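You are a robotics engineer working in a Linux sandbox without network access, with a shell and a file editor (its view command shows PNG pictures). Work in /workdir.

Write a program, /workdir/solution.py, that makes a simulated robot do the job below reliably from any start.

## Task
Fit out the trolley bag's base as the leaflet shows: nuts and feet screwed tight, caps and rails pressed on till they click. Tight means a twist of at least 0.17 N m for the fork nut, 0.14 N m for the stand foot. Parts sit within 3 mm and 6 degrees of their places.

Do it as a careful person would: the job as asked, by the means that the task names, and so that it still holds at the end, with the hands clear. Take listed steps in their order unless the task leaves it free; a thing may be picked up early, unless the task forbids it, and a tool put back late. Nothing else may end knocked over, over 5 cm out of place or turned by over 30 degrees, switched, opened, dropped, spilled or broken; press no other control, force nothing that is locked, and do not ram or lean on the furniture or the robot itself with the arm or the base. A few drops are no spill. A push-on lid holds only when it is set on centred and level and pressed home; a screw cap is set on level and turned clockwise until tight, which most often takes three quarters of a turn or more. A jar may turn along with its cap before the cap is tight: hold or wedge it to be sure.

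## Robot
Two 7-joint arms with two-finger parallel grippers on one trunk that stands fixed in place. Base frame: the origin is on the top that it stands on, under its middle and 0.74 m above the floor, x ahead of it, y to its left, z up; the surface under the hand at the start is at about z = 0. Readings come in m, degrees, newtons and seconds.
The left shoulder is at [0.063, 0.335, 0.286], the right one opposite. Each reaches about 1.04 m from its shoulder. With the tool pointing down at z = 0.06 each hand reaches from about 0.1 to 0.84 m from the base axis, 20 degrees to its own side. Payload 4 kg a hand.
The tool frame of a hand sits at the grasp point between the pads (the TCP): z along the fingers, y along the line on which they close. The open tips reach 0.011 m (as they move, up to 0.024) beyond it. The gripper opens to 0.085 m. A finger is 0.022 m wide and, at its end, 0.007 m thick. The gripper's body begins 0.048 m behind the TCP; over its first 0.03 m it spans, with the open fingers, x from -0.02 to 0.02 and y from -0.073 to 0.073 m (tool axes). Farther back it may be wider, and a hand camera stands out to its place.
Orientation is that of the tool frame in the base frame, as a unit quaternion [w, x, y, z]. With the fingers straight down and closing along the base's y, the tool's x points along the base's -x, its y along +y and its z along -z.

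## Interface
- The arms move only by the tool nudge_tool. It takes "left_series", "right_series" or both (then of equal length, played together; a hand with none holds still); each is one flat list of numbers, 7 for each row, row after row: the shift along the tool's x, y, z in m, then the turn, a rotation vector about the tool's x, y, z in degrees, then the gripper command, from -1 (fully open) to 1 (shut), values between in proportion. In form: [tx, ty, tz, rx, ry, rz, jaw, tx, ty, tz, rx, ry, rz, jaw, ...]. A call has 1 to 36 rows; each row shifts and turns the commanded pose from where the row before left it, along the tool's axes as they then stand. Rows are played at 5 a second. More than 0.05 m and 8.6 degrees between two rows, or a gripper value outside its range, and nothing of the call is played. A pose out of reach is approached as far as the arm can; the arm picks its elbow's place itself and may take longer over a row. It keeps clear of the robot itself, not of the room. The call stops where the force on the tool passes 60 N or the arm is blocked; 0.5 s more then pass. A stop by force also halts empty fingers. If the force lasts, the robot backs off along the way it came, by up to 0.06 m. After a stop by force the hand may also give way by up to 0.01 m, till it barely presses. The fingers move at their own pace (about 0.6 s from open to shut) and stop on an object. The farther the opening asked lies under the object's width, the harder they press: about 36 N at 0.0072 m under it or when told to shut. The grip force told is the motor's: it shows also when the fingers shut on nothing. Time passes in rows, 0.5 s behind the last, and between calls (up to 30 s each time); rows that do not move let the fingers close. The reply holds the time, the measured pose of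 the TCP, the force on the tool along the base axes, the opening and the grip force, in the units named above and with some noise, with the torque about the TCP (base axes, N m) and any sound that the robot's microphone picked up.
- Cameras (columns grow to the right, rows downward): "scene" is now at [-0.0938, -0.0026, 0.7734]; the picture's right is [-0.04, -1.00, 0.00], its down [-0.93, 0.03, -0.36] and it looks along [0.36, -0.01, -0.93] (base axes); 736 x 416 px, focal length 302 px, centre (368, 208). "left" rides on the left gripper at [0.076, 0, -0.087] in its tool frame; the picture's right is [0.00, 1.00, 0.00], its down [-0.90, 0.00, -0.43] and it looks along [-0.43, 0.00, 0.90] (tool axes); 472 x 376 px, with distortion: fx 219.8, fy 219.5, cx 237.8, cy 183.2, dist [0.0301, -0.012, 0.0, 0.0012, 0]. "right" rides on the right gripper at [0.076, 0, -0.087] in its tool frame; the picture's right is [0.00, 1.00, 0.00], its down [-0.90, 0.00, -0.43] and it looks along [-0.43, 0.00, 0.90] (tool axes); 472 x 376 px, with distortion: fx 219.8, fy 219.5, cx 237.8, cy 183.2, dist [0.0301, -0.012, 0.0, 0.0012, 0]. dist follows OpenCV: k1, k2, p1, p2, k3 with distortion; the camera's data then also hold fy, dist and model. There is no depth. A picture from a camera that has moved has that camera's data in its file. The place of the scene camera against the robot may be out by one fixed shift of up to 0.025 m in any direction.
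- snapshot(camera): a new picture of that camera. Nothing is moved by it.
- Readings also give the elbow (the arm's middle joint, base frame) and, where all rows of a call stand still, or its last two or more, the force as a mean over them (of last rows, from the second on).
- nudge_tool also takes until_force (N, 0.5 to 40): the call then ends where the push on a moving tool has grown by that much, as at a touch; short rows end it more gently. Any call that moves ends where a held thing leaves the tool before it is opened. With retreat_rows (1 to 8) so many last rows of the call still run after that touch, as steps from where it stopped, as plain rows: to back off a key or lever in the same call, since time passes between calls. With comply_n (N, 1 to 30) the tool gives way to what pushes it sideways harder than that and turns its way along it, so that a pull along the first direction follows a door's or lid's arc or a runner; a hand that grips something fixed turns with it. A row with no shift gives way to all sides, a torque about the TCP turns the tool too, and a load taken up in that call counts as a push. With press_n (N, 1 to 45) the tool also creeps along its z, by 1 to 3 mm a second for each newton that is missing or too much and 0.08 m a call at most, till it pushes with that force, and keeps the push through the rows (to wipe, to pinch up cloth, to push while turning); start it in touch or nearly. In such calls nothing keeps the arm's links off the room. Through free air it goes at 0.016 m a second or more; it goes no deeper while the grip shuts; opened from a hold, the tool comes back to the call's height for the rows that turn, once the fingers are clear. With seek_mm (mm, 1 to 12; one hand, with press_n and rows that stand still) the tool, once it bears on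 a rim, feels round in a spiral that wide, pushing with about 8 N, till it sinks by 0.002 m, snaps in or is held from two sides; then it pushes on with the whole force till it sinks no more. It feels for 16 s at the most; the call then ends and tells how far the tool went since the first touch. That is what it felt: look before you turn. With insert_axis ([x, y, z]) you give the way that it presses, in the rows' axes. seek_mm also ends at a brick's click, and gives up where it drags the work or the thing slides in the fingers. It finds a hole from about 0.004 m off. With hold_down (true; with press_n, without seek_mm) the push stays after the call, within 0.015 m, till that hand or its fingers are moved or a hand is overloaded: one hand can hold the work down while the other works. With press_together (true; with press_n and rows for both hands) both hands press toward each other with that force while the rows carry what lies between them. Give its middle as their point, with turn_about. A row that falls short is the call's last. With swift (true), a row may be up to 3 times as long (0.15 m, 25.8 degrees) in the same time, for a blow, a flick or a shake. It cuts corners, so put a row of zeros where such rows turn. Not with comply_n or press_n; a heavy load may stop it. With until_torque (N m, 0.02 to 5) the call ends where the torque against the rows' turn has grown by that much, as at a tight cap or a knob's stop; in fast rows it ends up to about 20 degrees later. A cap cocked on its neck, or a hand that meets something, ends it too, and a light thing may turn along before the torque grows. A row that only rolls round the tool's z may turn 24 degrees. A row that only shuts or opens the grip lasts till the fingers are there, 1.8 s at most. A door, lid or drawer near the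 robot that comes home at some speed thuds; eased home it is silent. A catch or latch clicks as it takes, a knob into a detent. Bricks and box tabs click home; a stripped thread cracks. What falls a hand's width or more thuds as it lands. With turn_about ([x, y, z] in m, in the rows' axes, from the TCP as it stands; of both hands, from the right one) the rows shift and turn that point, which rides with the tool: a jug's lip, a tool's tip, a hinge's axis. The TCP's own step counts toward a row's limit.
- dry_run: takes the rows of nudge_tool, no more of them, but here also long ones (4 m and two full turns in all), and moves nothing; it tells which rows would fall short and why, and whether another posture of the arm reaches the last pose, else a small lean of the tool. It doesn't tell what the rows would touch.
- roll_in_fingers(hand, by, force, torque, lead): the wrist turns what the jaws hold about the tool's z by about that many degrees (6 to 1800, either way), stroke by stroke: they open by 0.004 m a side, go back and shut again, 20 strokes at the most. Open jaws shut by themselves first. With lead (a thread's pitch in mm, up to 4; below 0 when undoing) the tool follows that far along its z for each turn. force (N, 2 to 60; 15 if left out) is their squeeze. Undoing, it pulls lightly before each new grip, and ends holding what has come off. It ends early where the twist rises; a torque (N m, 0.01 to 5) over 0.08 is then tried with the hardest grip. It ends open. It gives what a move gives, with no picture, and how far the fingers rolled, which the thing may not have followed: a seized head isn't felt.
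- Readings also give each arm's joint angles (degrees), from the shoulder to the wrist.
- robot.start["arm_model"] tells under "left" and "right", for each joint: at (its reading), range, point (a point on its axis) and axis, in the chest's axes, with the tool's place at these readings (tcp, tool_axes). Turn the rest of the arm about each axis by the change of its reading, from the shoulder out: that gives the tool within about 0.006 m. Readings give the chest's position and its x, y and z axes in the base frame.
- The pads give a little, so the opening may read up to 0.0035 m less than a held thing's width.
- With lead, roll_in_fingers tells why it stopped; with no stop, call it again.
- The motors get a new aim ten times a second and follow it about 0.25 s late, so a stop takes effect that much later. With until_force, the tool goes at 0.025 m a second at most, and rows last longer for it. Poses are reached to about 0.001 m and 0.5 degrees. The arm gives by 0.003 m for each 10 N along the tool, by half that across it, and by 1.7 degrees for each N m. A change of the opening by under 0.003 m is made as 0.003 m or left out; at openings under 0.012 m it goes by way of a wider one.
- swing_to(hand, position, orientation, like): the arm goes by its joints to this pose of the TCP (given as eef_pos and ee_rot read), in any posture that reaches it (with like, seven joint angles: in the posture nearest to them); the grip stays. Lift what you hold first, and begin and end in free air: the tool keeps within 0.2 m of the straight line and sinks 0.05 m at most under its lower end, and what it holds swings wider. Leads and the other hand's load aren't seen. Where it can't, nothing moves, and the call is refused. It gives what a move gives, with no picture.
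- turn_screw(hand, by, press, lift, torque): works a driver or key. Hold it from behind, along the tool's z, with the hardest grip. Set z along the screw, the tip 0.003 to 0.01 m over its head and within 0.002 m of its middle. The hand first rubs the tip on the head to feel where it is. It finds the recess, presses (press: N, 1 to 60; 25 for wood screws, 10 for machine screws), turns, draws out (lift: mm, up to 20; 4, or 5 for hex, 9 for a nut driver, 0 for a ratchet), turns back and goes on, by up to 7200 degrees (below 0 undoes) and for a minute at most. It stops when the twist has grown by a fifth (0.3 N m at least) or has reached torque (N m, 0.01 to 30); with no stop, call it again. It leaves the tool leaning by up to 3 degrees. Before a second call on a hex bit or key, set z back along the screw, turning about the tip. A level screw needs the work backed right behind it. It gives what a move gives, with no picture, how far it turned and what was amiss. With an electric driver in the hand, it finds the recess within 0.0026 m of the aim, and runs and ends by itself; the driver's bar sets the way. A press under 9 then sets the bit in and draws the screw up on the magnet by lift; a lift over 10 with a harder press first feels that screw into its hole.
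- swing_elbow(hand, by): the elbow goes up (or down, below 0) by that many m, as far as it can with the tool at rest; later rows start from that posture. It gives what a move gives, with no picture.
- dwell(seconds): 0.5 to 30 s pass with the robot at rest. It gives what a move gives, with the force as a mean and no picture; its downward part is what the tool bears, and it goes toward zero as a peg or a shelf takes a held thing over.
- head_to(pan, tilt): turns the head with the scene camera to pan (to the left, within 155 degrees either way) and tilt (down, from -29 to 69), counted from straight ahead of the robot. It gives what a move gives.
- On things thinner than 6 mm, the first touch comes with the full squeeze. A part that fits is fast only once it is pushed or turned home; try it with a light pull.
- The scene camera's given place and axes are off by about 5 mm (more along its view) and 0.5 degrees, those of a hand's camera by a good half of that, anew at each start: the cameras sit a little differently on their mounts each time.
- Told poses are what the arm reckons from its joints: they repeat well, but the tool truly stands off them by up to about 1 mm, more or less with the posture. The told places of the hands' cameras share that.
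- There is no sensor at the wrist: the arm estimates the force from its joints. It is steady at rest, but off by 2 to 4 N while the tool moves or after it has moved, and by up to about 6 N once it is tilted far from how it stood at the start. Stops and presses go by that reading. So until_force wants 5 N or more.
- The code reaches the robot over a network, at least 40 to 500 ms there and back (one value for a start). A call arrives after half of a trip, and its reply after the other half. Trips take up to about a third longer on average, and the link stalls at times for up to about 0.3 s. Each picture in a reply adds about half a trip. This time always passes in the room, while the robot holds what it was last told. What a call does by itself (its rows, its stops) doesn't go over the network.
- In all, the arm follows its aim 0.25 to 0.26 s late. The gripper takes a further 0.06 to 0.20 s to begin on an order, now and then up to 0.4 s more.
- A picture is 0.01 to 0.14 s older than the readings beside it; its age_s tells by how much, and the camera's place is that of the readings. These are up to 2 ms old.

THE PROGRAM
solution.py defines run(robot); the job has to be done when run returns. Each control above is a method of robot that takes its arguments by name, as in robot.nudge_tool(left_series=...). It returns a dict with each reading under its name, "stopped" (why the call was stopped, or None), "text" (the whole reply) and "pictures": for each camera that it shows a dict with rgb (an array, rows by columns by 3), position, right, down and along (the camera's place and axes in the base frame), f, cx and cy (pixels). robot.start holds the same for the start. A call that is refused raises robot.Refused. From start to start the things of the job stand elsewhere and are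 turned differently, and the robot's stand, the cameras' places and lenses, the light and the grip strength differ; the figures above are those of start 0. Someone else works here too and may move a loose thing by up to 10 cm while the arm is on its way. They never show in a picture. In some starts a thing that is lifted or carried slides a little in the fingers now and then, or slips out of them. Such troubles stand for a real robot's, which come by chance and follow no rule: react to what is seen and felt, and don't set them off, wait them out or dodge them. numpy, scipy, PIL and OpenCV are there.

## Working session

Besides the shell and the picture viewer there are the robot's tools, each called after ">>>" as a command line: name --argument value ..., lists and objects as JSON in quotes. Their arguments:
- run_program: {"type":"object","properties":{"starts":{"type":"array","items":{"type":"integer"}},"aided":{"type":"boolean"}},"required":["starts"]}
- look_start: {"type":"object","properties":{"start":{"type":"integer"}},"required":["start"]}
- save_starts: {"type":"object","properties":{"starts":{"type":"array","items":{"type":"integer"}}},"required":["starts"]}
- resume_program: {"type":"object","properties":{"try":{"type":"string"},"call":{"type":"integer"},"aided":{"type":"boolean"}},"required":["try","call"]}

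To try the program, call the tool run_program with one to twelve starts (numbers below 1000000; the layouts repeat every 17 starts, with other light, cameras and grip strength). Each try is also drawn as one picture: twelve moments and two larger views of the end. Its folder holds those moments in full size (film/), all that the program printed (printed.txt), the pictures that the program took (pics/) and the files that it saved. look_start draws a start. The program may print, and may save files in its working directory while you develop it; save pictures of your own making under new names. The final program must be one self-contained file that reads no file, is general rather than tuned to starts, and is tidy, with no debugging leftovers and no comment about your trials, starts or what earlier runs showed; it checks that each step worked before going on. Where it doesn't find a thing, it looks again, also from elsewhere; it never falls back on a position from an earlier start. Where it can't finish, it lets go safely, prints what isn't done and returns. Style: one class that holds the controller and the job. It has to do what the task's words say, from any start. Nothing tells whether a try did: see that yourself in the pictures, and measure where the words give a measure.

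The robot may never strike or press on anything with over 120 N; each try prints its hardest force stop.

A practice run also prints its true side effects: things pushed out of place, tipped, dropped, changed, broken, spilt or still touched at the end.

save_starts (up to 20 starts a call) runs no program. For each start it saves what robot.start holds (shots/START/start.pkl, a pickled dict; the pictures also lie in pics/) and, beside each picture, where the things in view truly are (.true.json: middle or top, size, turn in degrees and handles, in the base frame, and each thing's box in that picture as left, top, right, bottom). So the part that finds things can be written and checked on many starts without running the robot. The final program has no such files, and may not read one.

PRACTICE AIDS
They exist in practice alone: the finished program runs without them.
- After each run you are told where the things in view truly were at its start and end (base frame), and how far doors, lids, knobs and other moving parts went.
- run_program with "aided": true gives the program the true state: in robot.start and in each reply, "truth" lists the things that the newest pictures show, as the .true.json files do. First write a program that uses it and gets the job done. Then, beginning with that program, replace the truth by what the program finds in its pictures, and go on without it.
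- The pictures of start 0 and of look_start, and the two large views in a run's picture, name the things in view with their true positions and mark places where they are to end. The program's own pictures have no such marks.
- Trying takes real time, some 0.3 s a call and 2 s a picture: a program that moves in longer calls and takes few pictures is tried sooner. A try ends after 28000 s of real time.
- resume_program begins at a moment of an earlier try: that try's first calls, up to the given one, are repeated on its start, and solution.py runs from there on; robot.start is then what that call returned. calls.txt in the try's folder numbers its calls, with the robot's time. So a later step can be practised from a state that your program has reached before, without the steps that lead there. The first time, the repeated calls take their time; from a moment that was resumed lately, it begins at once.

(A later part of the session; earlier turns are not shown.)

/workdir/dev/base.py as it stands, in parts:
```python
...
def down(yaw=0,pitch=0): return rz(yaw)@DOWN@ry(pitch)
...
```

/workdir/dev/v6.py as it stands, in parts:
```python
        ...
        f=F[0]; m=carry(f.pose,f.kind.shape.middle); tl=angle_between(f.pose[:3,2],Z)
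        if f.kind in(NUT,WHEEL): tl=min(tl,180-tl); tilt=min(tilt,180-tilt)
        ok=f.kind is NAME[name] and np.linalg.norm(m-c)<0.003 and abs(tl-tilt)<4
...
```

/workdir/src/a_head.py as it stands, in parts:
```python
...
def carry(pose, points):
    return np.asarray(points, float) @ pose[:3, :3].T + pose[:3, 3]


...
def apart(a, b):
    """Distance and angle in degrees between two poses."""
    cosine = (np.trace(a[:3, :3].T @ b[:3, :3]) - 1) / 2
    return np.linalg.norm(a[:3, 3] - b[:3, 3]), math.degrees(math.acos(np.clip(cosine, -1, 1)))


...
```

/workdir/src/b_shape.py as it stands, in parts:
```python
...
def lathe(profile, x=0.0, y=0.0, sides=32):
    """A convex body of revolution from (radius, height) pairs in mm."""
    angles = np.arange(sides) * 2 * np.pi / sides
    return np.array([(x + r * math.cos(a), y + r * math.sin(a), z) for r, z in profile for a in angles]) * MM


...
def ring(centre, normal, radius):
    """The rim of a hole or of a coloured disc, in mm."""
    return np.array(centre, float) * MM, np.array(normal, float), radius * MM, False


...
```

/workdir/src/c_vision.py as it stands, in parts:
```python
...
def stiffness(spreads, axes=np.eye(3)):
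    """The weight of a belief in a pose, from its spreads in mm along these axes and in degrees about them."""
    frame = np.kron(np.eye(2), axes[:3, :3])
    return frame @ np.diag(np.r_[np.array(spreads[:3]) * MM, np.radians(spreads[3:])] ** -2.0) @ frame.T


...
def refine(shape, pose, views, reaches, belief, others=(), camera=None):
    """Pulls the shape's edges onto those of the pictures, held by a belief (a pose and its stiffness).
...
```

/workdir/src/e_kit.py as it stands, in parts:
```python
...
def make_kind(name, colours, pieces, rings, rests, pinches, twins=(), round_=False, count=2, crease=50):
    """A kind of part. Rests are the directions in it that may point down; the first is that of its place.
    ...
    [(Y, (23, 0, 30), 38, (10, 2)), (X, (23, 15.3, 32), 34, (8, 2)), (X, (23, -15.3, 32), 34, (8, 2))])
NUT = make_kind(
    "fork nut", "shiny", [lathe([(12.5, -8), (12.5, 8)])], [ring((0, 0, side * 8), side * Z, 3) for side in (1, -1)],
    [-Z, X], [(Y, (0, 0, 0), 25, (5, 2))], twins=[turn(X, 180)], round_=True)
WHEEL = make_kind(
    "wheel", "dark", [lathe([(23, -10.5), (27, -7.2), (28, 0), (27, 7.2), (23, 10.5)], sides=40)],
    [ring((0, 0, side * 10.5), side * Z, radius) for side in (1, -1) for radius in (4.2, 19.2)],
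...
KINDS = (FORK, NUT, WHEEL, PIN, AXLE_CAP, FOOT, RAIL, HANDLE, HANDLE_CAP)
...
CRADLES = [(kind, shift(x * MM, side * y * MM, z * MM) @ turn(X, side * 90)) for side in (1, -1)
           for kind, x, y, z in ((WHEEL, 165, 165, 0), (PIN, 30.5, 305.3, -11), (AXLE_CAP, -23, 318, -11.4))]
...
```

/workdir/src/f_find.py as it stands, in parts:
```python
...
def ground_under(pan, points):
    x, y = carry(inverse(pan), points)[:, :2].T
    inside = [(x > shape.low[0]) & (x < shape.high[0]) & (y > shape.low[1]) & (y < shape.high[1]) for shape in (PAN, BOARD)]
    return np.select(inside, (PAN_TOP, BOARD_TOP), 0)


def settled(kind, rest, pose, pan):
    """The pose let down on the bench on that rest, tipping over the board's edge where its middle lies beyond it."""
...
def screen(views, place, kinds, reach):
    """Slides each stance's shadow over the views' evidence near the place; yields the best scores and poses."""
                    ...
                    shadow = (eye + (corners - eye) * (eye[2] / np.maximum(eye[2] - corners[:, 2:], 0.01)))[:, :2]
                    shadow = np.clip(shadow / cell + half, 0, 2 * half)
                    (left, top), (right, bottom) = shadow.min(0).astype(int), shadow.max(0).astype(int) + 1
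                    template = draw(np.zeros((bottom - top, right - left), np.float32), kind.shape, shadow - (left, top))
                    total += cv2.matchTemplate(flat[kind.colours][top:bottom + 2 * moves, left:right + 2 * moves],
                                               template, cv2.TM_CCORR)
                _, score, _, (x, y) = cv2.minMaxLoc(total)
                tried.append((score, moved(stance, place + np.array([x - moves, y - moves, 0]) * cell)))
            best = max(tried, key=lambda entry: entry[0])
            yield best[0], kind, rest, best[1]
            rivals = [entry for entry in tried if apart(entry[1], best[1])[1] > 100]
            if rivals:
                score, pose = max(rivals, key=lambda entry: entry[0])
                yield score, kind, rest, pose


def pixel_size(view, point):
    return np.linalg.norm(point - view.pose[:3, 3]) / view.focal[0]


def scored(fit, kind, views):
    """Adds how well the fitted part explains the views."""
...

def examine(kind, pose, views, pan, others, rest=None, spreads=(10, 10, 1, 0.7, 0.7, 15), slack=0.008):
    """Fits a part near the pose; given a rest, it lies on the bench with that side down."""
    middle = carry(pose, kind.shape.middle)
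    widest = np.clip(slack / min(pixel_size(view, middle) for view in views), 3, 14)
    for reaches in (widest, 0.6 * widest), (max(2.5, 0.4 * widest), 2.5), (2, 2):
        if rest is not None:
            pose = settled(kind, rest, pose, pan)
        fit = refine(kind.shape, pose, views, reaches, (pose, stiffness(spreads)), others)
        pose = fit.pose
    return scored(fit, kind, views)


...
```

View /workdir/v/a.png

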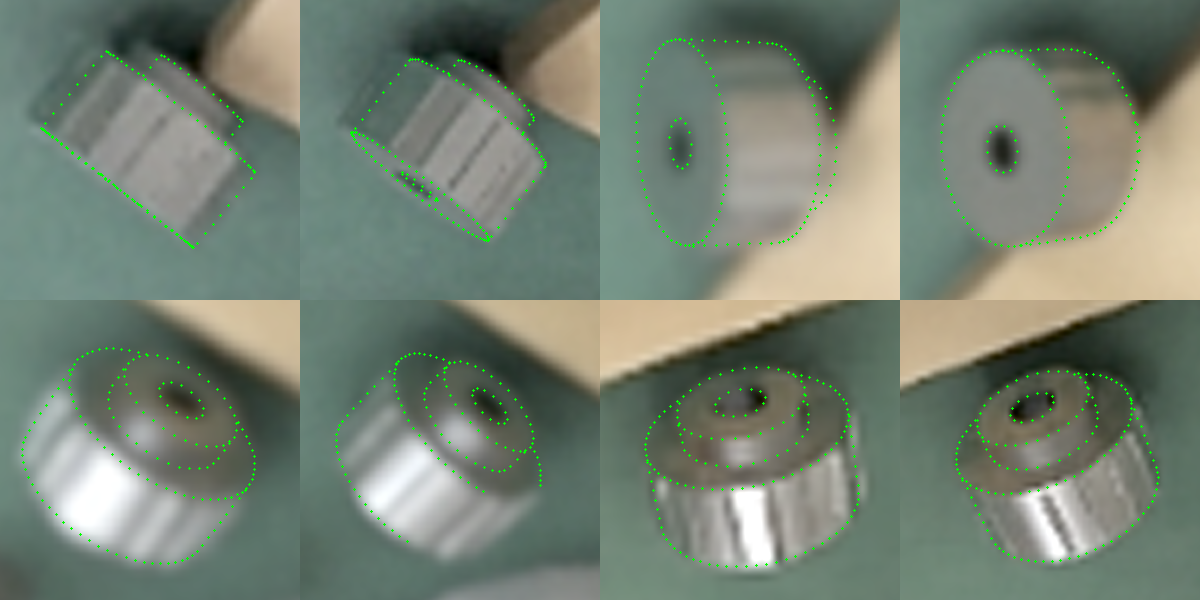

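```bash
cd /workdir && python3 - <<'EOF'
s=open('src/e_kit.py').read()
a=s.index("NUT = make_kind("); b=s.index("WHEEL = make_kind(")
s=s[:a]+'''NUT = make_kind(
    "fork nut", "shiny", [lathe([(12.5, -4), (12.5, 8)]), lathe([(7.5, -8), (7.5, -4)])],
    [ring((0, 0, side * 8), side * Z, 2.8) for side in (1, -1)],
    [-Z, X, Z, (0.75, 0, -0.66)], [(Y, (0, 0, 2), 25, (6, 3))], round_=True)
'''+s[b:]
open('src/e_kit.py','w').write(s)
s=open('src/f_find.py').read()
a=s.index("            best = max(tried"); b=s.index("def pixel_size")
s=s[:a]+'''            while tried:
                score, pose = max(tried, key=lambda entry: entry[0])
                yield score, kind, rest, pose
                tried = [entry for entry in tried if apart(entry[1], pose)[1] > (40 if kind.shape.radius < 0.02 else 130)]


'''+s[b:]
a=s.index("def examine")
s=s[:a]+'''def examine(kind, pose, views, pan, others, rest=None, spreads=(10, 10, 1, 0.7, 0.7, 15), slack=0.008, rounds=2):
    """Fits a part near the pose; given a rest, it lies on the bench with that side down."""
    middle = carry(pose, kind.shape.middle)
    reach = np.clip(slack / min(pixel_size(view, middle) for view in views), 3, 14)
    for _ in range(rounds):
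        if rest is not None:
            pose = settled(kind, rest, pose, pan)
        fit = refine(kind.shape, pose, views, (reach, max(2, reach / 2)), (pose, stiffness(spreads)), others)
        pose, reach = fit.pose, max(2, reach / 3)
    fit.rest = rest
    return scored(fit, kind, views)


def identify(views, place, pan, others, kinds=KINDS, reach=0.036):
    """The fits of the parts that may lie near the place, best first."""
    def best_first(fits):
        return sorted(fits, key=lambda fit: -fit.score)

    place = np.r_[place[:2], ground_under(pan, [place])]
    ranked = sorted(screen(views, place, kinds, reach), key=lambda entry: -entry[0])
    rough = best_first(examine(kind, pose, views, pan, others, rest, slack=kind.shape.radius / 6 + 0.002, rounds=1)
                       for score, kind, rest, pose in ranked[:30] if score > 0.55 * ranked[0][0] > 0)
    fits = [examine(fit.kind, fit.pose, views, pan, others, fit.rest, slack=0.003) for fit in rough[:7]]
    for kind, pose in CRADLES:
        if kind in kinds and np.linalg.norm(carry(pan @ pose, kind.shape.middle)[:2] - place[:2]) < reach + 0.01:
            fits.append(examine(kind, pan @ pose, views, pan, others, spreads=(1, 3, 0.5, 1, 1, 2)))
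            fits[-1].score *= 1.5
    for fit in best_first(fits)[:2]:
        if fit.share < 0.7:
            fits.append(examine(fit.kind, fit.pose, views, pan, others, spreads=(5, 5, 4, 15, 15, 15), rounds=3))
            fits[-1].score -= 0.06 * abs(fits[-1].score) + 40
    return best_first(fits)

'''
open('src/f_find.py','w').write(s)
EOF
sed -i 's/if f.kind in(NUT,WHEEL)/if f.kind in(WHEEL,)/' dev/v6.py
export OMP_NUM_THREADS=1; (python3 dev/v6.py a 2 4 5 6 8 10 > v/a.txt 2>&1 & python3 dev/v6.py b 11 12 13 15 16 > v/b.txt 2>&1; wait); cat v/a.txt v/b.txt
```

```text
5 12 fork nut 44 err [-2.4 -3.1 -6. ] 49 :: fork nut|z0.65 s785 c0.50 e0.65 ; handle cap|z0.23 s785 c0.67 e0.67 ; fork nut|z0.66 s780 c0.44 e0.60
6 9 skid rail 0 err [ 12.  -25.7   2.3] 90 :: wheel fork|z-0.01 s4317 c0.60 e0.33 ; wheel fork|z0.01 s4004 c0.53 e0.29 ; stand foot|z-0.05 s3637 c0.66 e0.36
79 2 0.9368711694886412
11 3 stand foot 0 err [-0.2  1.2  1.4] 6 :: stand foot|z0.99 s1427 c0.32 e0.65 ; stand foot|z1.00 s1422 c0.21 e0.67 ; wheel|z0.26 s446 c0.13 e0.43
12 0 wheel fork 18 err [ 0.7  2.  -2.3] 14 :: wheel fork|z0.97 s4790 c0.53 e0.50 ; wheel fork|z0.99 s4647 c0.50 e0.47 ; stand foot|z-0.05 s2850 c0.69 e0.41
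13 1 fork nut 0 err [-0.1 -1.2  0.9] 12 :: fork nut|z0.98 s1943 c0.91 e0.82 ; fork nut|z1.00 s1941 c0.88 e0.77 ; fork nut|z1.00 s1921 c0.87 e0.75
16 13 fork nut 53 err [2.  1.7 2.3] 54 :: fork nut|z0.58 s928 c0.31 e0.75 ; fork nut|z0.58 s928 c0.31 e0.75 ; fork nut|z0.66 s883 c0.31 e0.67
68 4 0.9698175577556386
```

```bash
cd /workdir && grep -h -i -E "heard|stopped|roll" runs/00[78]_start0/printed.txt runs/01[0-3]_start0/printed.txt | cut -c1-260 | awk '!s[substr($0,1,60)]++' | head -30; sed -n 1,200p dev/e7.py | cut -c1-200 | head -50
```

```text
go l t27.2 [351.6  27.9  78.9] err [ 0.  -0.4  3.2] 0.4 F [-1.5, 1.0, 1.7] w 0.0381 36.0 stopped in row 7 (left hand): the force on the tool changed by as much as was asked; the commanded pose now lies on the row's line, as far along as the tool got
     ["left joints allow a turn about the tool's z of: [100.0, -360.0]", "stopped in row 7 (left hand): the force on the tool changed by as much as was asked; the commanded pose now lies on the row's line, as far along as the tool got"] [-0.06, -0.24, 0.11]
go l t44.6 [295.3  28.   74.4] err [-0.3 -0.3  8.2] 0.3 F [0.1, 0.5, 0.7] w 0.0231 35.5 stopped in row 6 (left hand): the force on the tool changed by as much as was asked; the commanded pose now lies on the row's line, as far along as the tool got
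     ["left joints allow a turn about the tool's z of: [110.0, -360.0]", "stopped in row 6 (left hand): the force on the tool changed by as much as was asked; the commanded pose now lies on the row's line, as far along as the tool got"] [0.09, 0.12, 0.08]
roll l t102.0 [295.   28.2  72.4]  F [-0.4, 1.7, 1.0] w 0.0353 0.1 
     ['fingers rolled: 720.0', 'strokes: 6'] [0.04, -0.07, 0.03]
roll l t159.9 [295.7  27.9  69.7]  F [-0.2, 1.0, 1.0] w 0.0353 0.0 
     ['fingers rolled: 720.0', 'strokes: 6'] [-0.02, 0.08, 0.09]
roll l t218.7 [295.8  26.6  67.9]  F [0.1, 0.2, 0.4] w 0.0353 0.1 
     ['fingers rolled: 720.0', 'strokes: 6'] [0.18, 0.05, 0.01]
go l t26.7 [351.8  27.4  78.9] err [ 0.2 -0.9  3.2] 0.4 F [-1.1, 1.7, 1.9] w 0.0381 35.4 stopped in row 7 (left hand): the force on the tool changed by as much as was asked; the commanded pose now lies on the row's line, as far along as the tool got
go l t56.7 [295.   28.5  74.7] err [-0.6  0.2  8.5] 0.1 F [-1.5, -1.1, 0.3] w 0.0231 36.0 stopped in row 7 (left hand): the force on the tool changed by as much as was asked; the commanded pose now lies on the row's line, as far along as the tool got
     ["left joints allow a turn about the tool's z of: [360.0, -90.0]", "stopped in row 7 (left hand): the force on the tool changed by as much as was asked; the commanded pose now lies on the row's line, as far along as the tool got"] [0.23, -0.16, 0.16]
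fwd l t130.4 [294.9  27.9  67.3]  F [-1.6, 1.3, 1.1] w 0.0227 36.3 stopped in row 13 (left hand): the torque grew by the amount asked; the commanded pose is now the measured one
roll l t142.8 [296.5  27.7  67.4]  F [-1.2, 0.5, 2.1] w 0.0347 0.1 the twist at the wrist rose to the torque asked for
     ['fingers rolled: 1.0', 'strokes: 2', 'stopped: the twist at the wrist rose to the torque asked for'] [0.11, -0.02, 0.01]
go l t160.0 [351.9  28.3 110. ] err [ 0.3 -0.   3.3] 0.3 F [-0.6, 2.2, 1.0] w 0.0206 36.0 stopped in row 10 (left hand): the force on the tool changed by as much as 
     ['heard: snap'] [0.13, -0.22, 0.07]
go l t16.9 [322.2 -37.7  65.6] err [-0.4 -0.   6.9] 0.3 F [-1.8, 0.6, 0.4] w 0.0178 36.0 stopped in row 6 (left hand): the force on the tool changed by as much as w
go l t18.5 [322.4 -38.   65.6] err [ 0.2 -0.3  8. ] 0.0 F [-1.2, 0.3, 0.6] w 0.0178 35.7 stopped in row 4 (left hand): the force on the tool changed by as much as w
go l t20.1 [322.3 -37.9  65.6] err [-0.1  0.1  8. ] 0.0 F [-1.2, 0.3, 0.1] w 0.0178 35.7 stopped in row 4 (left hand): the force on the tool changed by as much as w
go l t21.7 [322.3 -38.   65.6] err [ 0.  -0.1  8. ] 0.0 F [-0.4, 0.4, -0.1] w 0.0178 35.8 stopped in row 4 (left hand): the force on the tool changed by as much as w
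go l t23.3 [322.4 -38.1  65.6] err [ 0.1 -0.1  8. ] 0.0 F [-1.1, 0.4, -0.3] w 0.0178 35.9 stopped in row 4 (left hand): the force on the tool changed by as much as w
go r t79.8 [223.9 -79.5  76.3] err [0.3 0.2 3.6] 0.3 F [-0.7, -0.7, 2.9] w 0.0196 36.0 stopped in row 8 (right hand): the force on the tool changed by as much as 
     ['heard: snap'] [0.06, 0.19, 0.36]
go l t146.2 [223.7 -31.9  77.6] err [ 0.1 -0.2 13.9] 0.2 F [-0.7, -0.4, 1.1] w 0.0168 35.7 stopped in row 4 (left hand): the force on the tool changed by as much as w
     ['heard: snap'] [0.25, -0.06, -0.02]
go l t188.6 [ 223.6 -187.7   93.9] err [-0.  -0.   9.2] 0.1 F [-0.4, 1.0, 0.1] w 0.0315 35.9 stopped in row 7 (left hand): the force on the tool changed by as much as w
touch l t188.6 [ 223.6 -187.7   93.9] err [-0.  -0.   5.2] 0.1 F [-0.4, 1.0, 0.1] w 0.0315 35.9 stopped in row 7 (left hand): the force on the tool changed by as much as w
roll l t247.8 [ 225.1 -188.1   92.7] err [ 1.5 -0.4  4. ] 1.1 F [0.5, 0.0, 0.2] w 0.0473 0.0 
def run(robot):
    d=Lab(robot); h='left'
    AX=PAN+[0.062,0.108,0.035]
    T=pose_of(AX+[0,-0.019-0.0125,0.020-0.0018])@pointing_down(90)
    d.go(h,moved(T,[0,-0.016,0]),step=0.003)
    for k in range(4):
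        d.go(h,moved(T,[0,-0.009+k*0.002,0]),step=0.002,until_force=8); d.snap(h,f'cap{k}'); d.truth('axle pin'); d.truth('axle cap')
    d.grip(h,0.03); d.go(h,moved(d.pose(h),Z*0.07)); d.snap(h,'cap_done');d.truth('axle pin'); d.truth('axle cap')
    d.grip(h,0.085)
    T=pose_of(AX+[0,-0.002,0.010])@pointing_down(0)
    d.go(h,moved(T,Z*0.07)); d.snap(h,'sq_hover'); d.go(h,T,step=0.005,until_force=6)
    for w in (0.078,0.074,0.070,0.066,0.062):
        d.grip(h,w); d.say(h,'sq',text=True); d.snap(h,f'sq{int(w*1000)}'); d.truth('axle pin'); d.truth('axle cap')
    d.grip(h,0.085); d.go(h,moved(T,Z*0.07)); d.snap(h,'sq_done'); d.truth('axle pin'); d.truth('axle cap'); d.truth('trolley wheel')
```

```bash
cd /workdir && cat mk.sh && wc src/*.py && cat src/a_head.py src/b_shape.py
```

```text
#!/bin/sh
# mk.sh [eN]: the program alone, or with an experiment behind it
if [ -z "$1" ]; then cat src/[a-z]_*.py > solution.py; else cat src/[a-y]_*.py dev/armconst.py dev/$1.py > solution.py; fi
  100   295  2438 src/a_head.py
  108   731  5447 src/b_shape.py
  146  1087  8439 src/c_vision.py
   75   589  4246 src/d_arm.py
   84   932  6043 src/e_kit.py
  208  1365 10890 src/f_find.py
  196  1032  9718 src/g_job.py
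  917  6031 47221 total
"""Fits out the trolley bag's base as its leaflet shows.

Lengths are in metres. A pose is a 4x4 matrix; a part's own z is its upright or its axis.
"""
import functools
import itertools
import math

import cv2
import numpy as np
from scipy.linalg import block_diag
from scipy.spatial import ConvexHull
from scipy.spatial.transform import Rotation

MM = 0.001
X, Y, Z = np.eye(3)
HANDS = ("left", "right")


class Bag:
    """A bundle of named values, equal only to itself."""

    def __init__(self, **values):
        self.__dict__.update(values)


# ---------------------------------------------------------------- poses

def unit(v):
    v = np.asarray(v, float)
    return v / np.linalg.norm(v, axis=-1, keepdims=True)


def rotation(vector):
    return cv2.Rodrigues(np.asarray(vector, float))[0]


def rotation_vector(matrix):
    return Rotation.from_matrix(matrix[:3, :3]).as_rotvec()


def pose_of(position=(0, 0, 0), axes=None):
    pose = np.eye(4)
    pose[:3, 3] = position
    if axes is not None:
        pose[:3, :3] = axes
    return pose


def shift(x=0.0, y=0.0, z=0.0):
    return pose_of((x, y, z))


def turn(axis, degrees):
    return pose_of(axes=rotation(unit(axis) * math.radians(degrees)))


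def inverse(pose):
    return pose_of(-pose[:3, :3].T @ pose[:3, 3], pose[:3, :3].T)


def carry(pose, points):
    return np.asarray(points, float) @ pose[:3, :3].T + pose[:3, 3]


def moved(pose, vector):
    return pose_of(pose[:3, 3] + vector, pose[:3, :3])


def twisted(pose, twist):
    """The pose shifted by twist[:3] and turned about its origin by twist[3:], in outer axes."""
    return pose_of(pose[:3, 3] + twist[:3], rotation(twist[3:]) @ pose[:3, :3])


def angle_between(a, b):
    return math.degrees(math.acos(np.clip(unit(a) @ unit(b), -1, 1)))


def apart(a, b):
    """Distance and angle in degrees between two poses."""
    cosine = (np.trace(a[:3, :3].T @ b[:3, :3]) - 1) / 2
    return np.linalg.norm(a[:3, 3] - b[:3, 3]), math.degrees(math.acos(np.clip(cosine, -1, 1)))


def heading(vector):
    return math.degrees(math.atan2(vector[1], vector[0]))


def aligning(a, b):
    """The least turn that takes direction a to direction b."""
    axis = np.cross(a, b)
    if np.linalg.norm(axis) < 1e-9:
        axis = np.cross(a, X if abs(unit(a)[0]) < 0.9 else Y)
    return turn(axis, angle_between(a, b))


def pointing_down(yaw=0.0, pitch=0.0):
    return turn(Z, yaw) @ turn(Y, 180 + pitch)


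# ---------------------------------------------------------------- shapes, as unions of convex pieces

def box(x0, x1, y0, y1, z0, z1):
    return np.array(list(itertools.product((x0, x1), (y0, y1), (z0, z1))), float) * MM


def lathe(profile, x=0.0, y=0.0, sides=32):
    """A convex body of revolution from (radius, height) pairs in mm."""
    angles = np.arange(sides) * 2 * np.pi / sides
    return np.array([(x + r * math.cos(a), y + r * math.sin(a), z) for r, z in profile for a in angles]) * MM


def rounded_box(half_x, half_y, radius, levels):
    """A slab with round upright corners; levels are (inset, height) pairs in mm."""
    points = []
    for (inset, z), quarter, step in itertools.product(levels, range(4), range(7)):
        a, middle = (quarter + step / 6) * np.pi / 2, (quarter + 0.5) * np.pi / 2
        points.append((math.copysign(half_x - radius, math.cos(middle)) + (radius - inset) * math.cos(a),
                       math.copysign(half_y - radius, math.sin(middle)) + (radius - inset) * math.sin(a), z))
    return np.array(points) * MM


def ring(centre, normal, radius):
    """The rim of a hole or of a coloured disc, in mm."""
    return np.array(centre, float) * MM, np.array(normal, float), radius * MM, False


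def band(height, radius):
    """A groove or a change of colour round a body of revolution, in mm."""
    return Z * height * MM, Z, radius * MM, True


def make_shape(pieces, rings=(), spacing=1.5, crease=50):
    """Bounding planes of each piece, and points along all edges with the normals of their two faces."""
    planes, rows = [], []
    for points in pieces:
        hull = ConvexHull(points)
        planes.append(np.unique(hull.equations.round(6) + 0.0, axis=0))
        for face, neighbours in enumerate(hull.neighbors):
            for corner, other in enumerate(neighbours):
                n1, n2 = hull.equations[face, :3], hull.equations[other, :3]
                if other > face and n1 @ n2 < 0.9999:
                    a, b = points[np.delete(hull.simplices[face], corner)]
                    length = np.linalg.norm(b - a)
                    count = max(1, round(length / (spacing * MM)))
                    rows += [np.r_[a + (b - a) * (k + 0.5) / count, (b - a) / length, n1, n2,
                                   angle_between(n1, n2) > crease, length / count] for k in range(count)]
    for centre, normal, radius, radial in rings:
        u = aligning(Z, normal)[:3, 0]
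        v = np.cross(normal, u)
        count = max(12, round(2 * np.pi * radius / (spacing * MM)))
        for a in np.arange(count) * 2 * np.pi / count:
            spoke = u * math.cos(a) + v * math.sin(a)
            face = spoke if radial else normal
            rows.append(np.r_[centre + radius * spoke, np.cross(normal, spoke), face, face, 1, 2 * np.pi * radius / count])
    rows = np.array(rows)
    corners = np.vstack(pieces)
    middle = (corners.min(0) + corners.max(0)) / 2
    return Bag(pieces=pieces, planes=planes, low=corners.min(0), high=corners.max(0), points=rows[:, :3], tangents=rows[:, 3:6], face1=rows[:, 6:9],
               face2=rows[:, 9:12], sharp=rows[:, 12] > 0, lengths=rows[:, 13], corners=corners, middle=middle,
               radius=np.linalg.norm(corners - middle, axis=1).max())


def skin(pieces, spacing):
    """Points all over the surface of convex pieces, about so many mm apart."""
    points = []
    for piece in pieces:
        for a, b, c in piece[ConvexHull(piece).simplices]:
            count = math.ceil(max(np.linalg.norm([b - a, c - a, c - b], axis=1)) / (0.6 * spacing * MM))
            shares = np.argwhere(np.tri(count + 1)[::-1]) / count
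            points.append(a + shares @ [b - a, c - a])
    points = np.vstack(points)
    middle = points.mean(0)
    points = points[np.argsort(-np.linalg.norm(points - middle, axis=1))]
    return points[np.unique((points / (spacing * MM)).round(), axis=0, return_index=True)[1]]


def first_hit(shape, eye, rays):
    """Where eye + t * ray first enters the shape (t; infinite for a miss), in the shape's frame."""
    best, towards = np.full(len(rays), np.inf), shape.middle - eye
    near = np.flatnonzero(towards @ towards - (unit(rays) @ towards) ** 2 < shape.radius ** 2)
    for planes in shape.planes:
        slope = rays[near] @ planes[:, :3].T
        slope[np.abs(slope) < 1e-12] = 1e-12
        t = -(planes[:, :3] @ eye + planes[:, 3]) / slope
        enter, leave = np.where(slope < 0, t, -np.inf).max(1), np.where(slope > 0, t, np.inf).min(1)
        best[near] = np.where((enter < leave) & (leave > 0), np.minimum(best[near], enter), best[near])
    return best


def clearance(shape, points):
    """A lower bound of each point's distance from the shape; below zero inside it."""
    return np.min([(points @ planes[:, :3].T + planes[:, 3]).max(1) for planes in shape.planes], axis=0)


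def gap_to(shape, pose, points, within):
    """The least clearance of the points from a placed shape, if under `within`."""
    local = (points - pose[:3, 3]) @ pose[:3, :3]
    near = local[((local > shape.low - within) & (local < shape.high + within)).all(1)]
    return min(within, clearance(shape, near).min()) if len(near) else within


def along_segment(a, b, points):
    """Each point's distance from the segment between a and b."""
    share = np.clip((points - a) @ (b - a) / ((b - a) @ (b - a)), 0, 1)
    return np.linalg.norm(points - a - share[:, None] * (b - a), axis=1)
```

```bash
cd /workdir && cat src/c_vision.py src/d_arm.py
```

```text
# ---------------------------------------------------------------- cameras and model fitting

def make_view(picture, mount):
    """A picture with its camera; `mount` is how the camera truly sits against its told place."""
    axes = Rotation.from_matrix(np.array([picture["right"], picture["down"], picture["along"]], float).T)
    told = pose_of(picture["position"], axes.as_matrix())
    return Bag(told=told, pose=told @ mount, focal=np.array([picture["f"], picture.get("fy", picture["f"])]),
               centre=np.array([picture["cx"], picture["cy"]]), dist=np.array(picture.get("dist", np.zeros(5)), float),
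               image=np.array(picture["rgb"], np.float32), matter=None, blind=None)


def project(view, points):
    local = (np.asarray(points, float).reshape(-1, 3) - view.pose[:3, 3]) @ view.pose[:3, :3]
    x, y = (local[:, :2] / np.maximum(local[:, 2:], 1e-3)).clip(-1.9, 1.9).T
    k1, k2, p1, p2, _ = view.dist
    r2 = x * x + y * y
    gain = 1 + k1 * r2 + k2 * np.minimum(r2, 2.5) ** 2
    return np.c_[x * gain + 2 * p1 * x * y + p2 * (r2 + 2 * x * x),
                 y * gain + 2 * p2 * x * y + p1 * (r2 + 2 * y * y)] * view.focal + view.centre


def rays_through(view, pixels):
    matrix = np.array([[view.focal[0], 0, view.centre[0]], [0, view.focal[1], view.centre[1]], [0, 0, 1]])
    flat = cv2.undistortPoints(np.array(pixels, float).reshape(-1, 1, 2), matrix, view.dist).reshape(-1, 2)
    return np.c_[flat, np.ones(len(flat))] @ view.pose[:3, :3].T


def on_level(view, pixels, height):
    rays = rays_through(view, pixels)
    return view.pose[:3, 3] + rays * (height - view.pose[2, 3]) / np.minimum(rays[:, 2:], -1e-3)


def in_frame(view, pixels, border=3):
    return ((pixels >= border) & (pixels < np.array(view.image.shape[1::-1]) - border)).all(-1)


def sample(image, pixels):
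    pixels = np.asarray(pixels, np.float32)
    if not len(pixels):
        return np.zeros(pixels.shape[:-1] + image.shape[2:], image.dtype)
    flat = pixels.reshape(len(pixels), -1, 2)
    values = cv2.remap(image, flat[..., 0], flat[..., 1], cv2.INTER_LINEAR, borderMode=cv2.BORDER_REPLICATE)
    return values.reshape(pixels.shape[:-1] + image.shape[2:])


def seen_edges(shape, pose, view, others=()):
    """The shape's edge points that this view shows, each with its pixel and its normal in the picture."""
    eye = carry(inverse(pose), view.pose[:3, 3])
    rays = shape.points - eye
    front1, front2 = (rays * shape.face1).sum(1) < 0, (rays * shape.face2).sum(1) < 0
    index = np.flatnonzero((front1 != front2) | (front1 & shape.sharp))
    rays, limb = rays[index], (front1 != front2)[index]
    across = unit(np.cross(rays, shape.tangents[index]))
    across *= np.where((across * (shape.face1 + shape.face2)[index]).sum(1) < 0, -1, 1)[:, None]
    depth = np.linalg.norm(rays, axis=1)
    keep = first_hit(shape, eye, rays + across * 0.05 * MM) > 1 - 0.6 * MM / depth
    outline = limb & np.isinf(first_hit(shape, eye, rays + across * (depth * 1.5 / view.focal[0])[:, None]))
    world = carry(pose, shape.points[index])
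    pixels = project(view, world)
    along = project(view, world + shape.tangents[index] @ pose[:3, :3].T * 0.1 * MM) - pixels
    scale = np.linalg.norm(along, axis=1) + 1e-9
    normals = np.c_[-along[:, 1], along[:, 0]] / scale[:, None]
    outward = project(view, world + across @ pose[:3, :3].T * 0.1 * MM) - pixels
    normals *= np.where((normals * outward).sum(1) < 0, -1, 1)[:, None]
    keep &= in_frame(view, pixels) & ((world - view.pose[:3, 3]) @ view.pose[:3, 2] > 0.02)
    if view.blind is not None and keep.any():
        keep &= sample(view.blind, pixels) == 0
    for other, other_pose in others:
        if keep.any():
            back = inverse(other_pose)
            other_eye = carry(back, view.pose[:3, 3])
            keep[keep] = first_hit(other, other_eye, carry(back, world[keep]) - other_eye) > 1 - 0.6 * MM / depth[keep]
    weights = np.minimum(shape.lengths[index] * scale / (0.1 * MM), 4.0) / 2
    return Bag(points=shape.points[index][keep], pixels=pixels[keep], normals=normals[keep], outline=outline[keep],
               weights=weights[keep])


def seek_edges(view, edges, reach):
    """For each edge point, how far along its normal the picture's edge lies, and how clear it is (0 to 1)."""
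    steps = np.arange(-reach - 2, reach + 2.01, 0.5)
    line = edges.pixels[:, None] + edges.normals[:, None] * steps[:, None]
    side = edges.normals[:, None, ::-1] * (-0.7, 0.7)
    profile = sum(sample(view.image, line + side * k) for k in (-1, 0, 1)) / 3
    slope = np.linalg.norm(profile[:, 4:] + profile[:, 3:-1] - profile[:, 1:-3] - profile[:, :-4], axis=2) / 3
    inner = slope[:, 1:-1]
    places = steps[3:-3]
    merit = np.where((inner >= slope[:, :-2]) & (inner > slope[:, 2:]), inner / (inner + 10), 0)
    if view.matter is not None:
        matter = sample(view.matter, line)
        drop = matter[:, :-6] - matter[:, 6:]
        merit *= np.where(edges.outline[:, None], np.clip(0.45 + 0.8 * drop, 0.1, 1), 1)
    best = (merit * np.exp(-0.5 * (places / reach) ** 2)).argmax(1)
    row = np.arange(len(best))
    before, peak, after = slope[row, best], slope[row, best + 1], slope[row, best + 2]
    offsets = places[best] + 0.25 * np.clip((after - before) / (2 * peak - before - after + 1e-6), -1, 1)
    return offsets, np.where(merit[row, best] > 0, np.clip((peak - 2.5) / 6, 0, 1), 0)


def stiffness(spreads, axes=np.eye(3)):
    """The weight of a belief in a pose, from its spreads in mm along these axes and in degrees about them."""
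    frame = np.kron(np.eye(2), axes[:3, :3])
    return frame @ np.diag(np.r_[np.array(spreads[:3]) * MM, np.radians(spreads[3:])] ** -2.0) @ frame.T


def twist_between(start, end):
    return np.r_[end[:3, 3] - start[:3, 3], rotation_vector(end[:3, :3] @ start[:3, :3].T)]


def refine(shape, pose, views, reaches, belief, others=(), camera=None):
    """Pulls the shape's edges onto those of the pictures, held by a belief (a pose and its stiffness).

    With `camera`, the stiffness of the belief that the camera sits as told, its mount is fitted as well,
    and with it the arm's small error in each view.
    """
    unknowns, beliefs = [pose], [belief]
    if camera is not None:
        unknowns += [inverse(views[0].told) @ views[0].pose] + [np.eye(4)] * len(views)
        beliefs += [(np.eye(4), camera)] + [(np.eye(4), stiffness((0.5, 0.5, 0.5, 0.1, 0.1, 0.1)))] * len(views)
    hold = block_diag(*(weight for _, weight in beliefs))
    for reach in reaches:
        rows, found = [], []
        for index, view in enumerate(views):
            edges = seen_edges(shape, unknowns[0], view, others)
            world, told = carry(unknowns[0], edges.points), view.told[:3, :3]
            pull = np.array([((project(view, world + 0.1 * MM * axis) - edges.pixels) * edges.normals).sum(1)
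                             for axis in (X, Y, Z)]).T / (0.1 * MM)
            blocks = [np.c_[pull, np.cross(world - unknowns[0][:3, 3], pull)]]
            if camera is not None:
                ride = -np.c_[pull @ told, np.cross(world - view.pose[:3, 3], pull) @ told]
                blocks += [ride] + [ride * (k == index) for k in range(len(views))]
            rows.append(np.hstack(blocks))
            found.append(np.c_[(*seek_edges(view, edges, reach), edges.weights)] if len(world) else np.zeros((0, 3)))
        rows, (offsets, clear, weights) = np.vstack(rows), np.vstack(found).T
        wanted = np.concatenate([twist_between(now, then) for now, (then, _) in zip(unknowns, beliefs)])
        step = np.zeros(len(hold))
        for tolerance in reach * np.array([1, 0.6, 0.4, 0.3, 0.25, 0.25]):
            trust = weights * clear / (1 + ((offsets - rows @ step) / tolerance) ** 2) ** 2 / max(0.7, 0.2 * reach) ** 2
            normal = rows.T @ (rows * trust[:, None]) + hold
            step = np.linalg.solve(normal, rows.T @ (trust * offsets) + hold @ wanted)
        unknowns = [twisted(now, twist) for now, twist in zip(unknowns, step.reshape(-1, 6))]
        for view, error in zip(views, unknowns[2:]):
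            view.pose = view.told @ error @ unknowns[1]
    agreed = (weights * clear * np.exp(-0.5 * ((offsets - rows @ step) / 0.7) ** 2)).sum()
    return Bag(pose=unknowns[0], mount=unknowns[:2][-1], agreed=agreed, length=weights.sum(),
               share=agreed / max(weights.sum(), 1e-9), spread=np.sqrt(np.diag(np.linalg.inv(normal))))

# ---------------------------------------------------------------- the arms

def make_arm(model, chest):
    """The arm's joint axes with all joints at zero, in the base frame."""
    undo, axes, points = pose_of(chest), [], []
    for at, point, axis in zip(model["at"], np.array(model["point"]), np.array(model["axis"])):
        axes.append(undo[:3, :3] @ unit(axis))
        points.append(carry(undo, point))
        undo = undo @ pose_of(point) @ turn(axis, -at) @ pose_of(-point)
    axes, points = np.array(axes), np.array(points)
    tool = undo @ pose_of(model["tcp"], np.array(model["tool_axes"]).T)
    return Bag(axes=axes, points=points, tool=tool, signs=np.sign(axes.sum(1)), limits=np.array(model["range"]),
               shoulder=np.r_[points[0, :2], points[1, 2]], upper=points[3, 2] - points[1, 2],
               fore=points[5, 2] - points[3, 2], wrist=tool[2, 3] - points[5, 2])


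def forward(arm, joints):
    """The tool's pose, and the shoulder, elbow and wrist, at these joint angles."""
    pose, places = np.eye(4), []
    for angle, point, axis in zip(np.radians(joints), arm.points, arm.axes):
        places.append(pose[:3, :3] @ point + pose[:3, 3])
        spin = rotation(axis * angle)
        pose = pose @ pose_of(point - spin @ point, spin)
    return pose @ arm.tool, np.array(places)[1::2]


def postures(arm, tool, swivels):
    """Joint angles and elbow places that reach the pose, with the elbow swung from straight up by each angle."""
    line = tool[:3, 3] - arm.wrist * tool[:3, 2] - arm.shoulder
    span = np.linalg.norm(line)
    if not 0.2 < span < arm.upper + arm.fore - 0.01:
        return np.zeros((0, 7)), np.zeros((0, 3))
    along = (span ** 2 + arm.upper ** 2 - arm.fore ** 2) / (2 * span)
    side = unit(np.cross(line, Z) + 1e-9)
    swivels = np.radians(swivels)[:, None]
    upper = line / span * along + math.sqrt(arm.upper ** 2 - along ** 2) * (
        np.cos(swivels) * np.cross(side, line / span) + np.sin(swivels) * side)
    found = []
    for lean in (1, -1):
        q1 = np.arctan2(lean * upper[:, 1], lean * upper[:, 0])
        q2 = lean * np.arccos(upper[:, 2] / arm.upper)
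        frame = Rotation.from_euler("ZY", np.c_[q1, q2])
        fore = frame.inv().apply(line - upper)
        q3, q4 = np.arctan2(fore[:, 1], fore[:, 0]), np.arccos(fore[:, 2] / arm.fore)
        rest = (frame * Rotation.from_euler("ZY", np.c_[q3, q4])).inv().as_matrix() @ tool[:3, :3] @ arm.tool[:3, :3].T
        for bend in (1, -1):
            found.append(np.c_[q1, q2, q3, q4, np.arctan2(bend * rest[:, 1, 2], bend * rest[:, 0, 2]),
                               bend * np.arccos(rest[:, 2, 2].clip(-1, 1)),
                               np.arctan2(bend * rest[:, 2, 1], -bend * rest[:, 2, 0])])
    return np.degrees(np.vstack(found)) * arm.signs, np.tile(arm.shoulder + upper, (4, 1))


def tip_reach(width):
    """How far the finger tips reach beyond the TCP at this opening."""
    return (math.sqrt(57.5 ** 2 - (width / MM / 2 - 5.7) ** 2) - 33) * MM


@functools.lru_cache(None)
def hand_model(millimetres):
    """The hand at this opening in the tool frame: the pieces that its camera sees, and points all over it."""
    def both_sides(half, outline):
        return [np.array([(x, side * y, z) for x in (-half, half) for y, z in outline]) * MM for side in (1, -1)]

    gap, tip = millimetres / 2, tip_reach(millimetres * MM) / MM
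    knuckle = 60 + 15 * millimetres / 85
    fingers = (both_sides(11, [(gap, tip), (gap + 7.3, tip), (gap, tip - 38), (gap + 7.3, tip - 38)])
               + both_sides(8, [(gap + 7, tip - 4), (gap + 14, tip - 12), (gap + 16, tip - 45), (gap + 2, tip - 45)]))
    links = (both_sides(14, [(gap + 10, tip - 42), (gap + 31, tip - 45), (knuckle, -67), (knuckle - 8, -92), (30, -80)])
             + both_sides(19.5, [(gap, tip - 43), (gap + 15, tip - 43), (22, -66), (5, -62)]))
    palm = [box(-16, 16, -20, 20, -80, -48), lathe([(38, -170), (38, -72), (25, -60)], sides=12)]
    fittings = [box(30, 97, -15, 15, -118, -84), box(-55, -28, -22, 22, -118, -84), box(0, 80, -44, 44, -168, -140)]
    return Bag(shape=make_shape(fingers + links + palm, spacing=100), fingers=skin(fingers, 4),
               body=skin(links + palm + fittings, 12))
```

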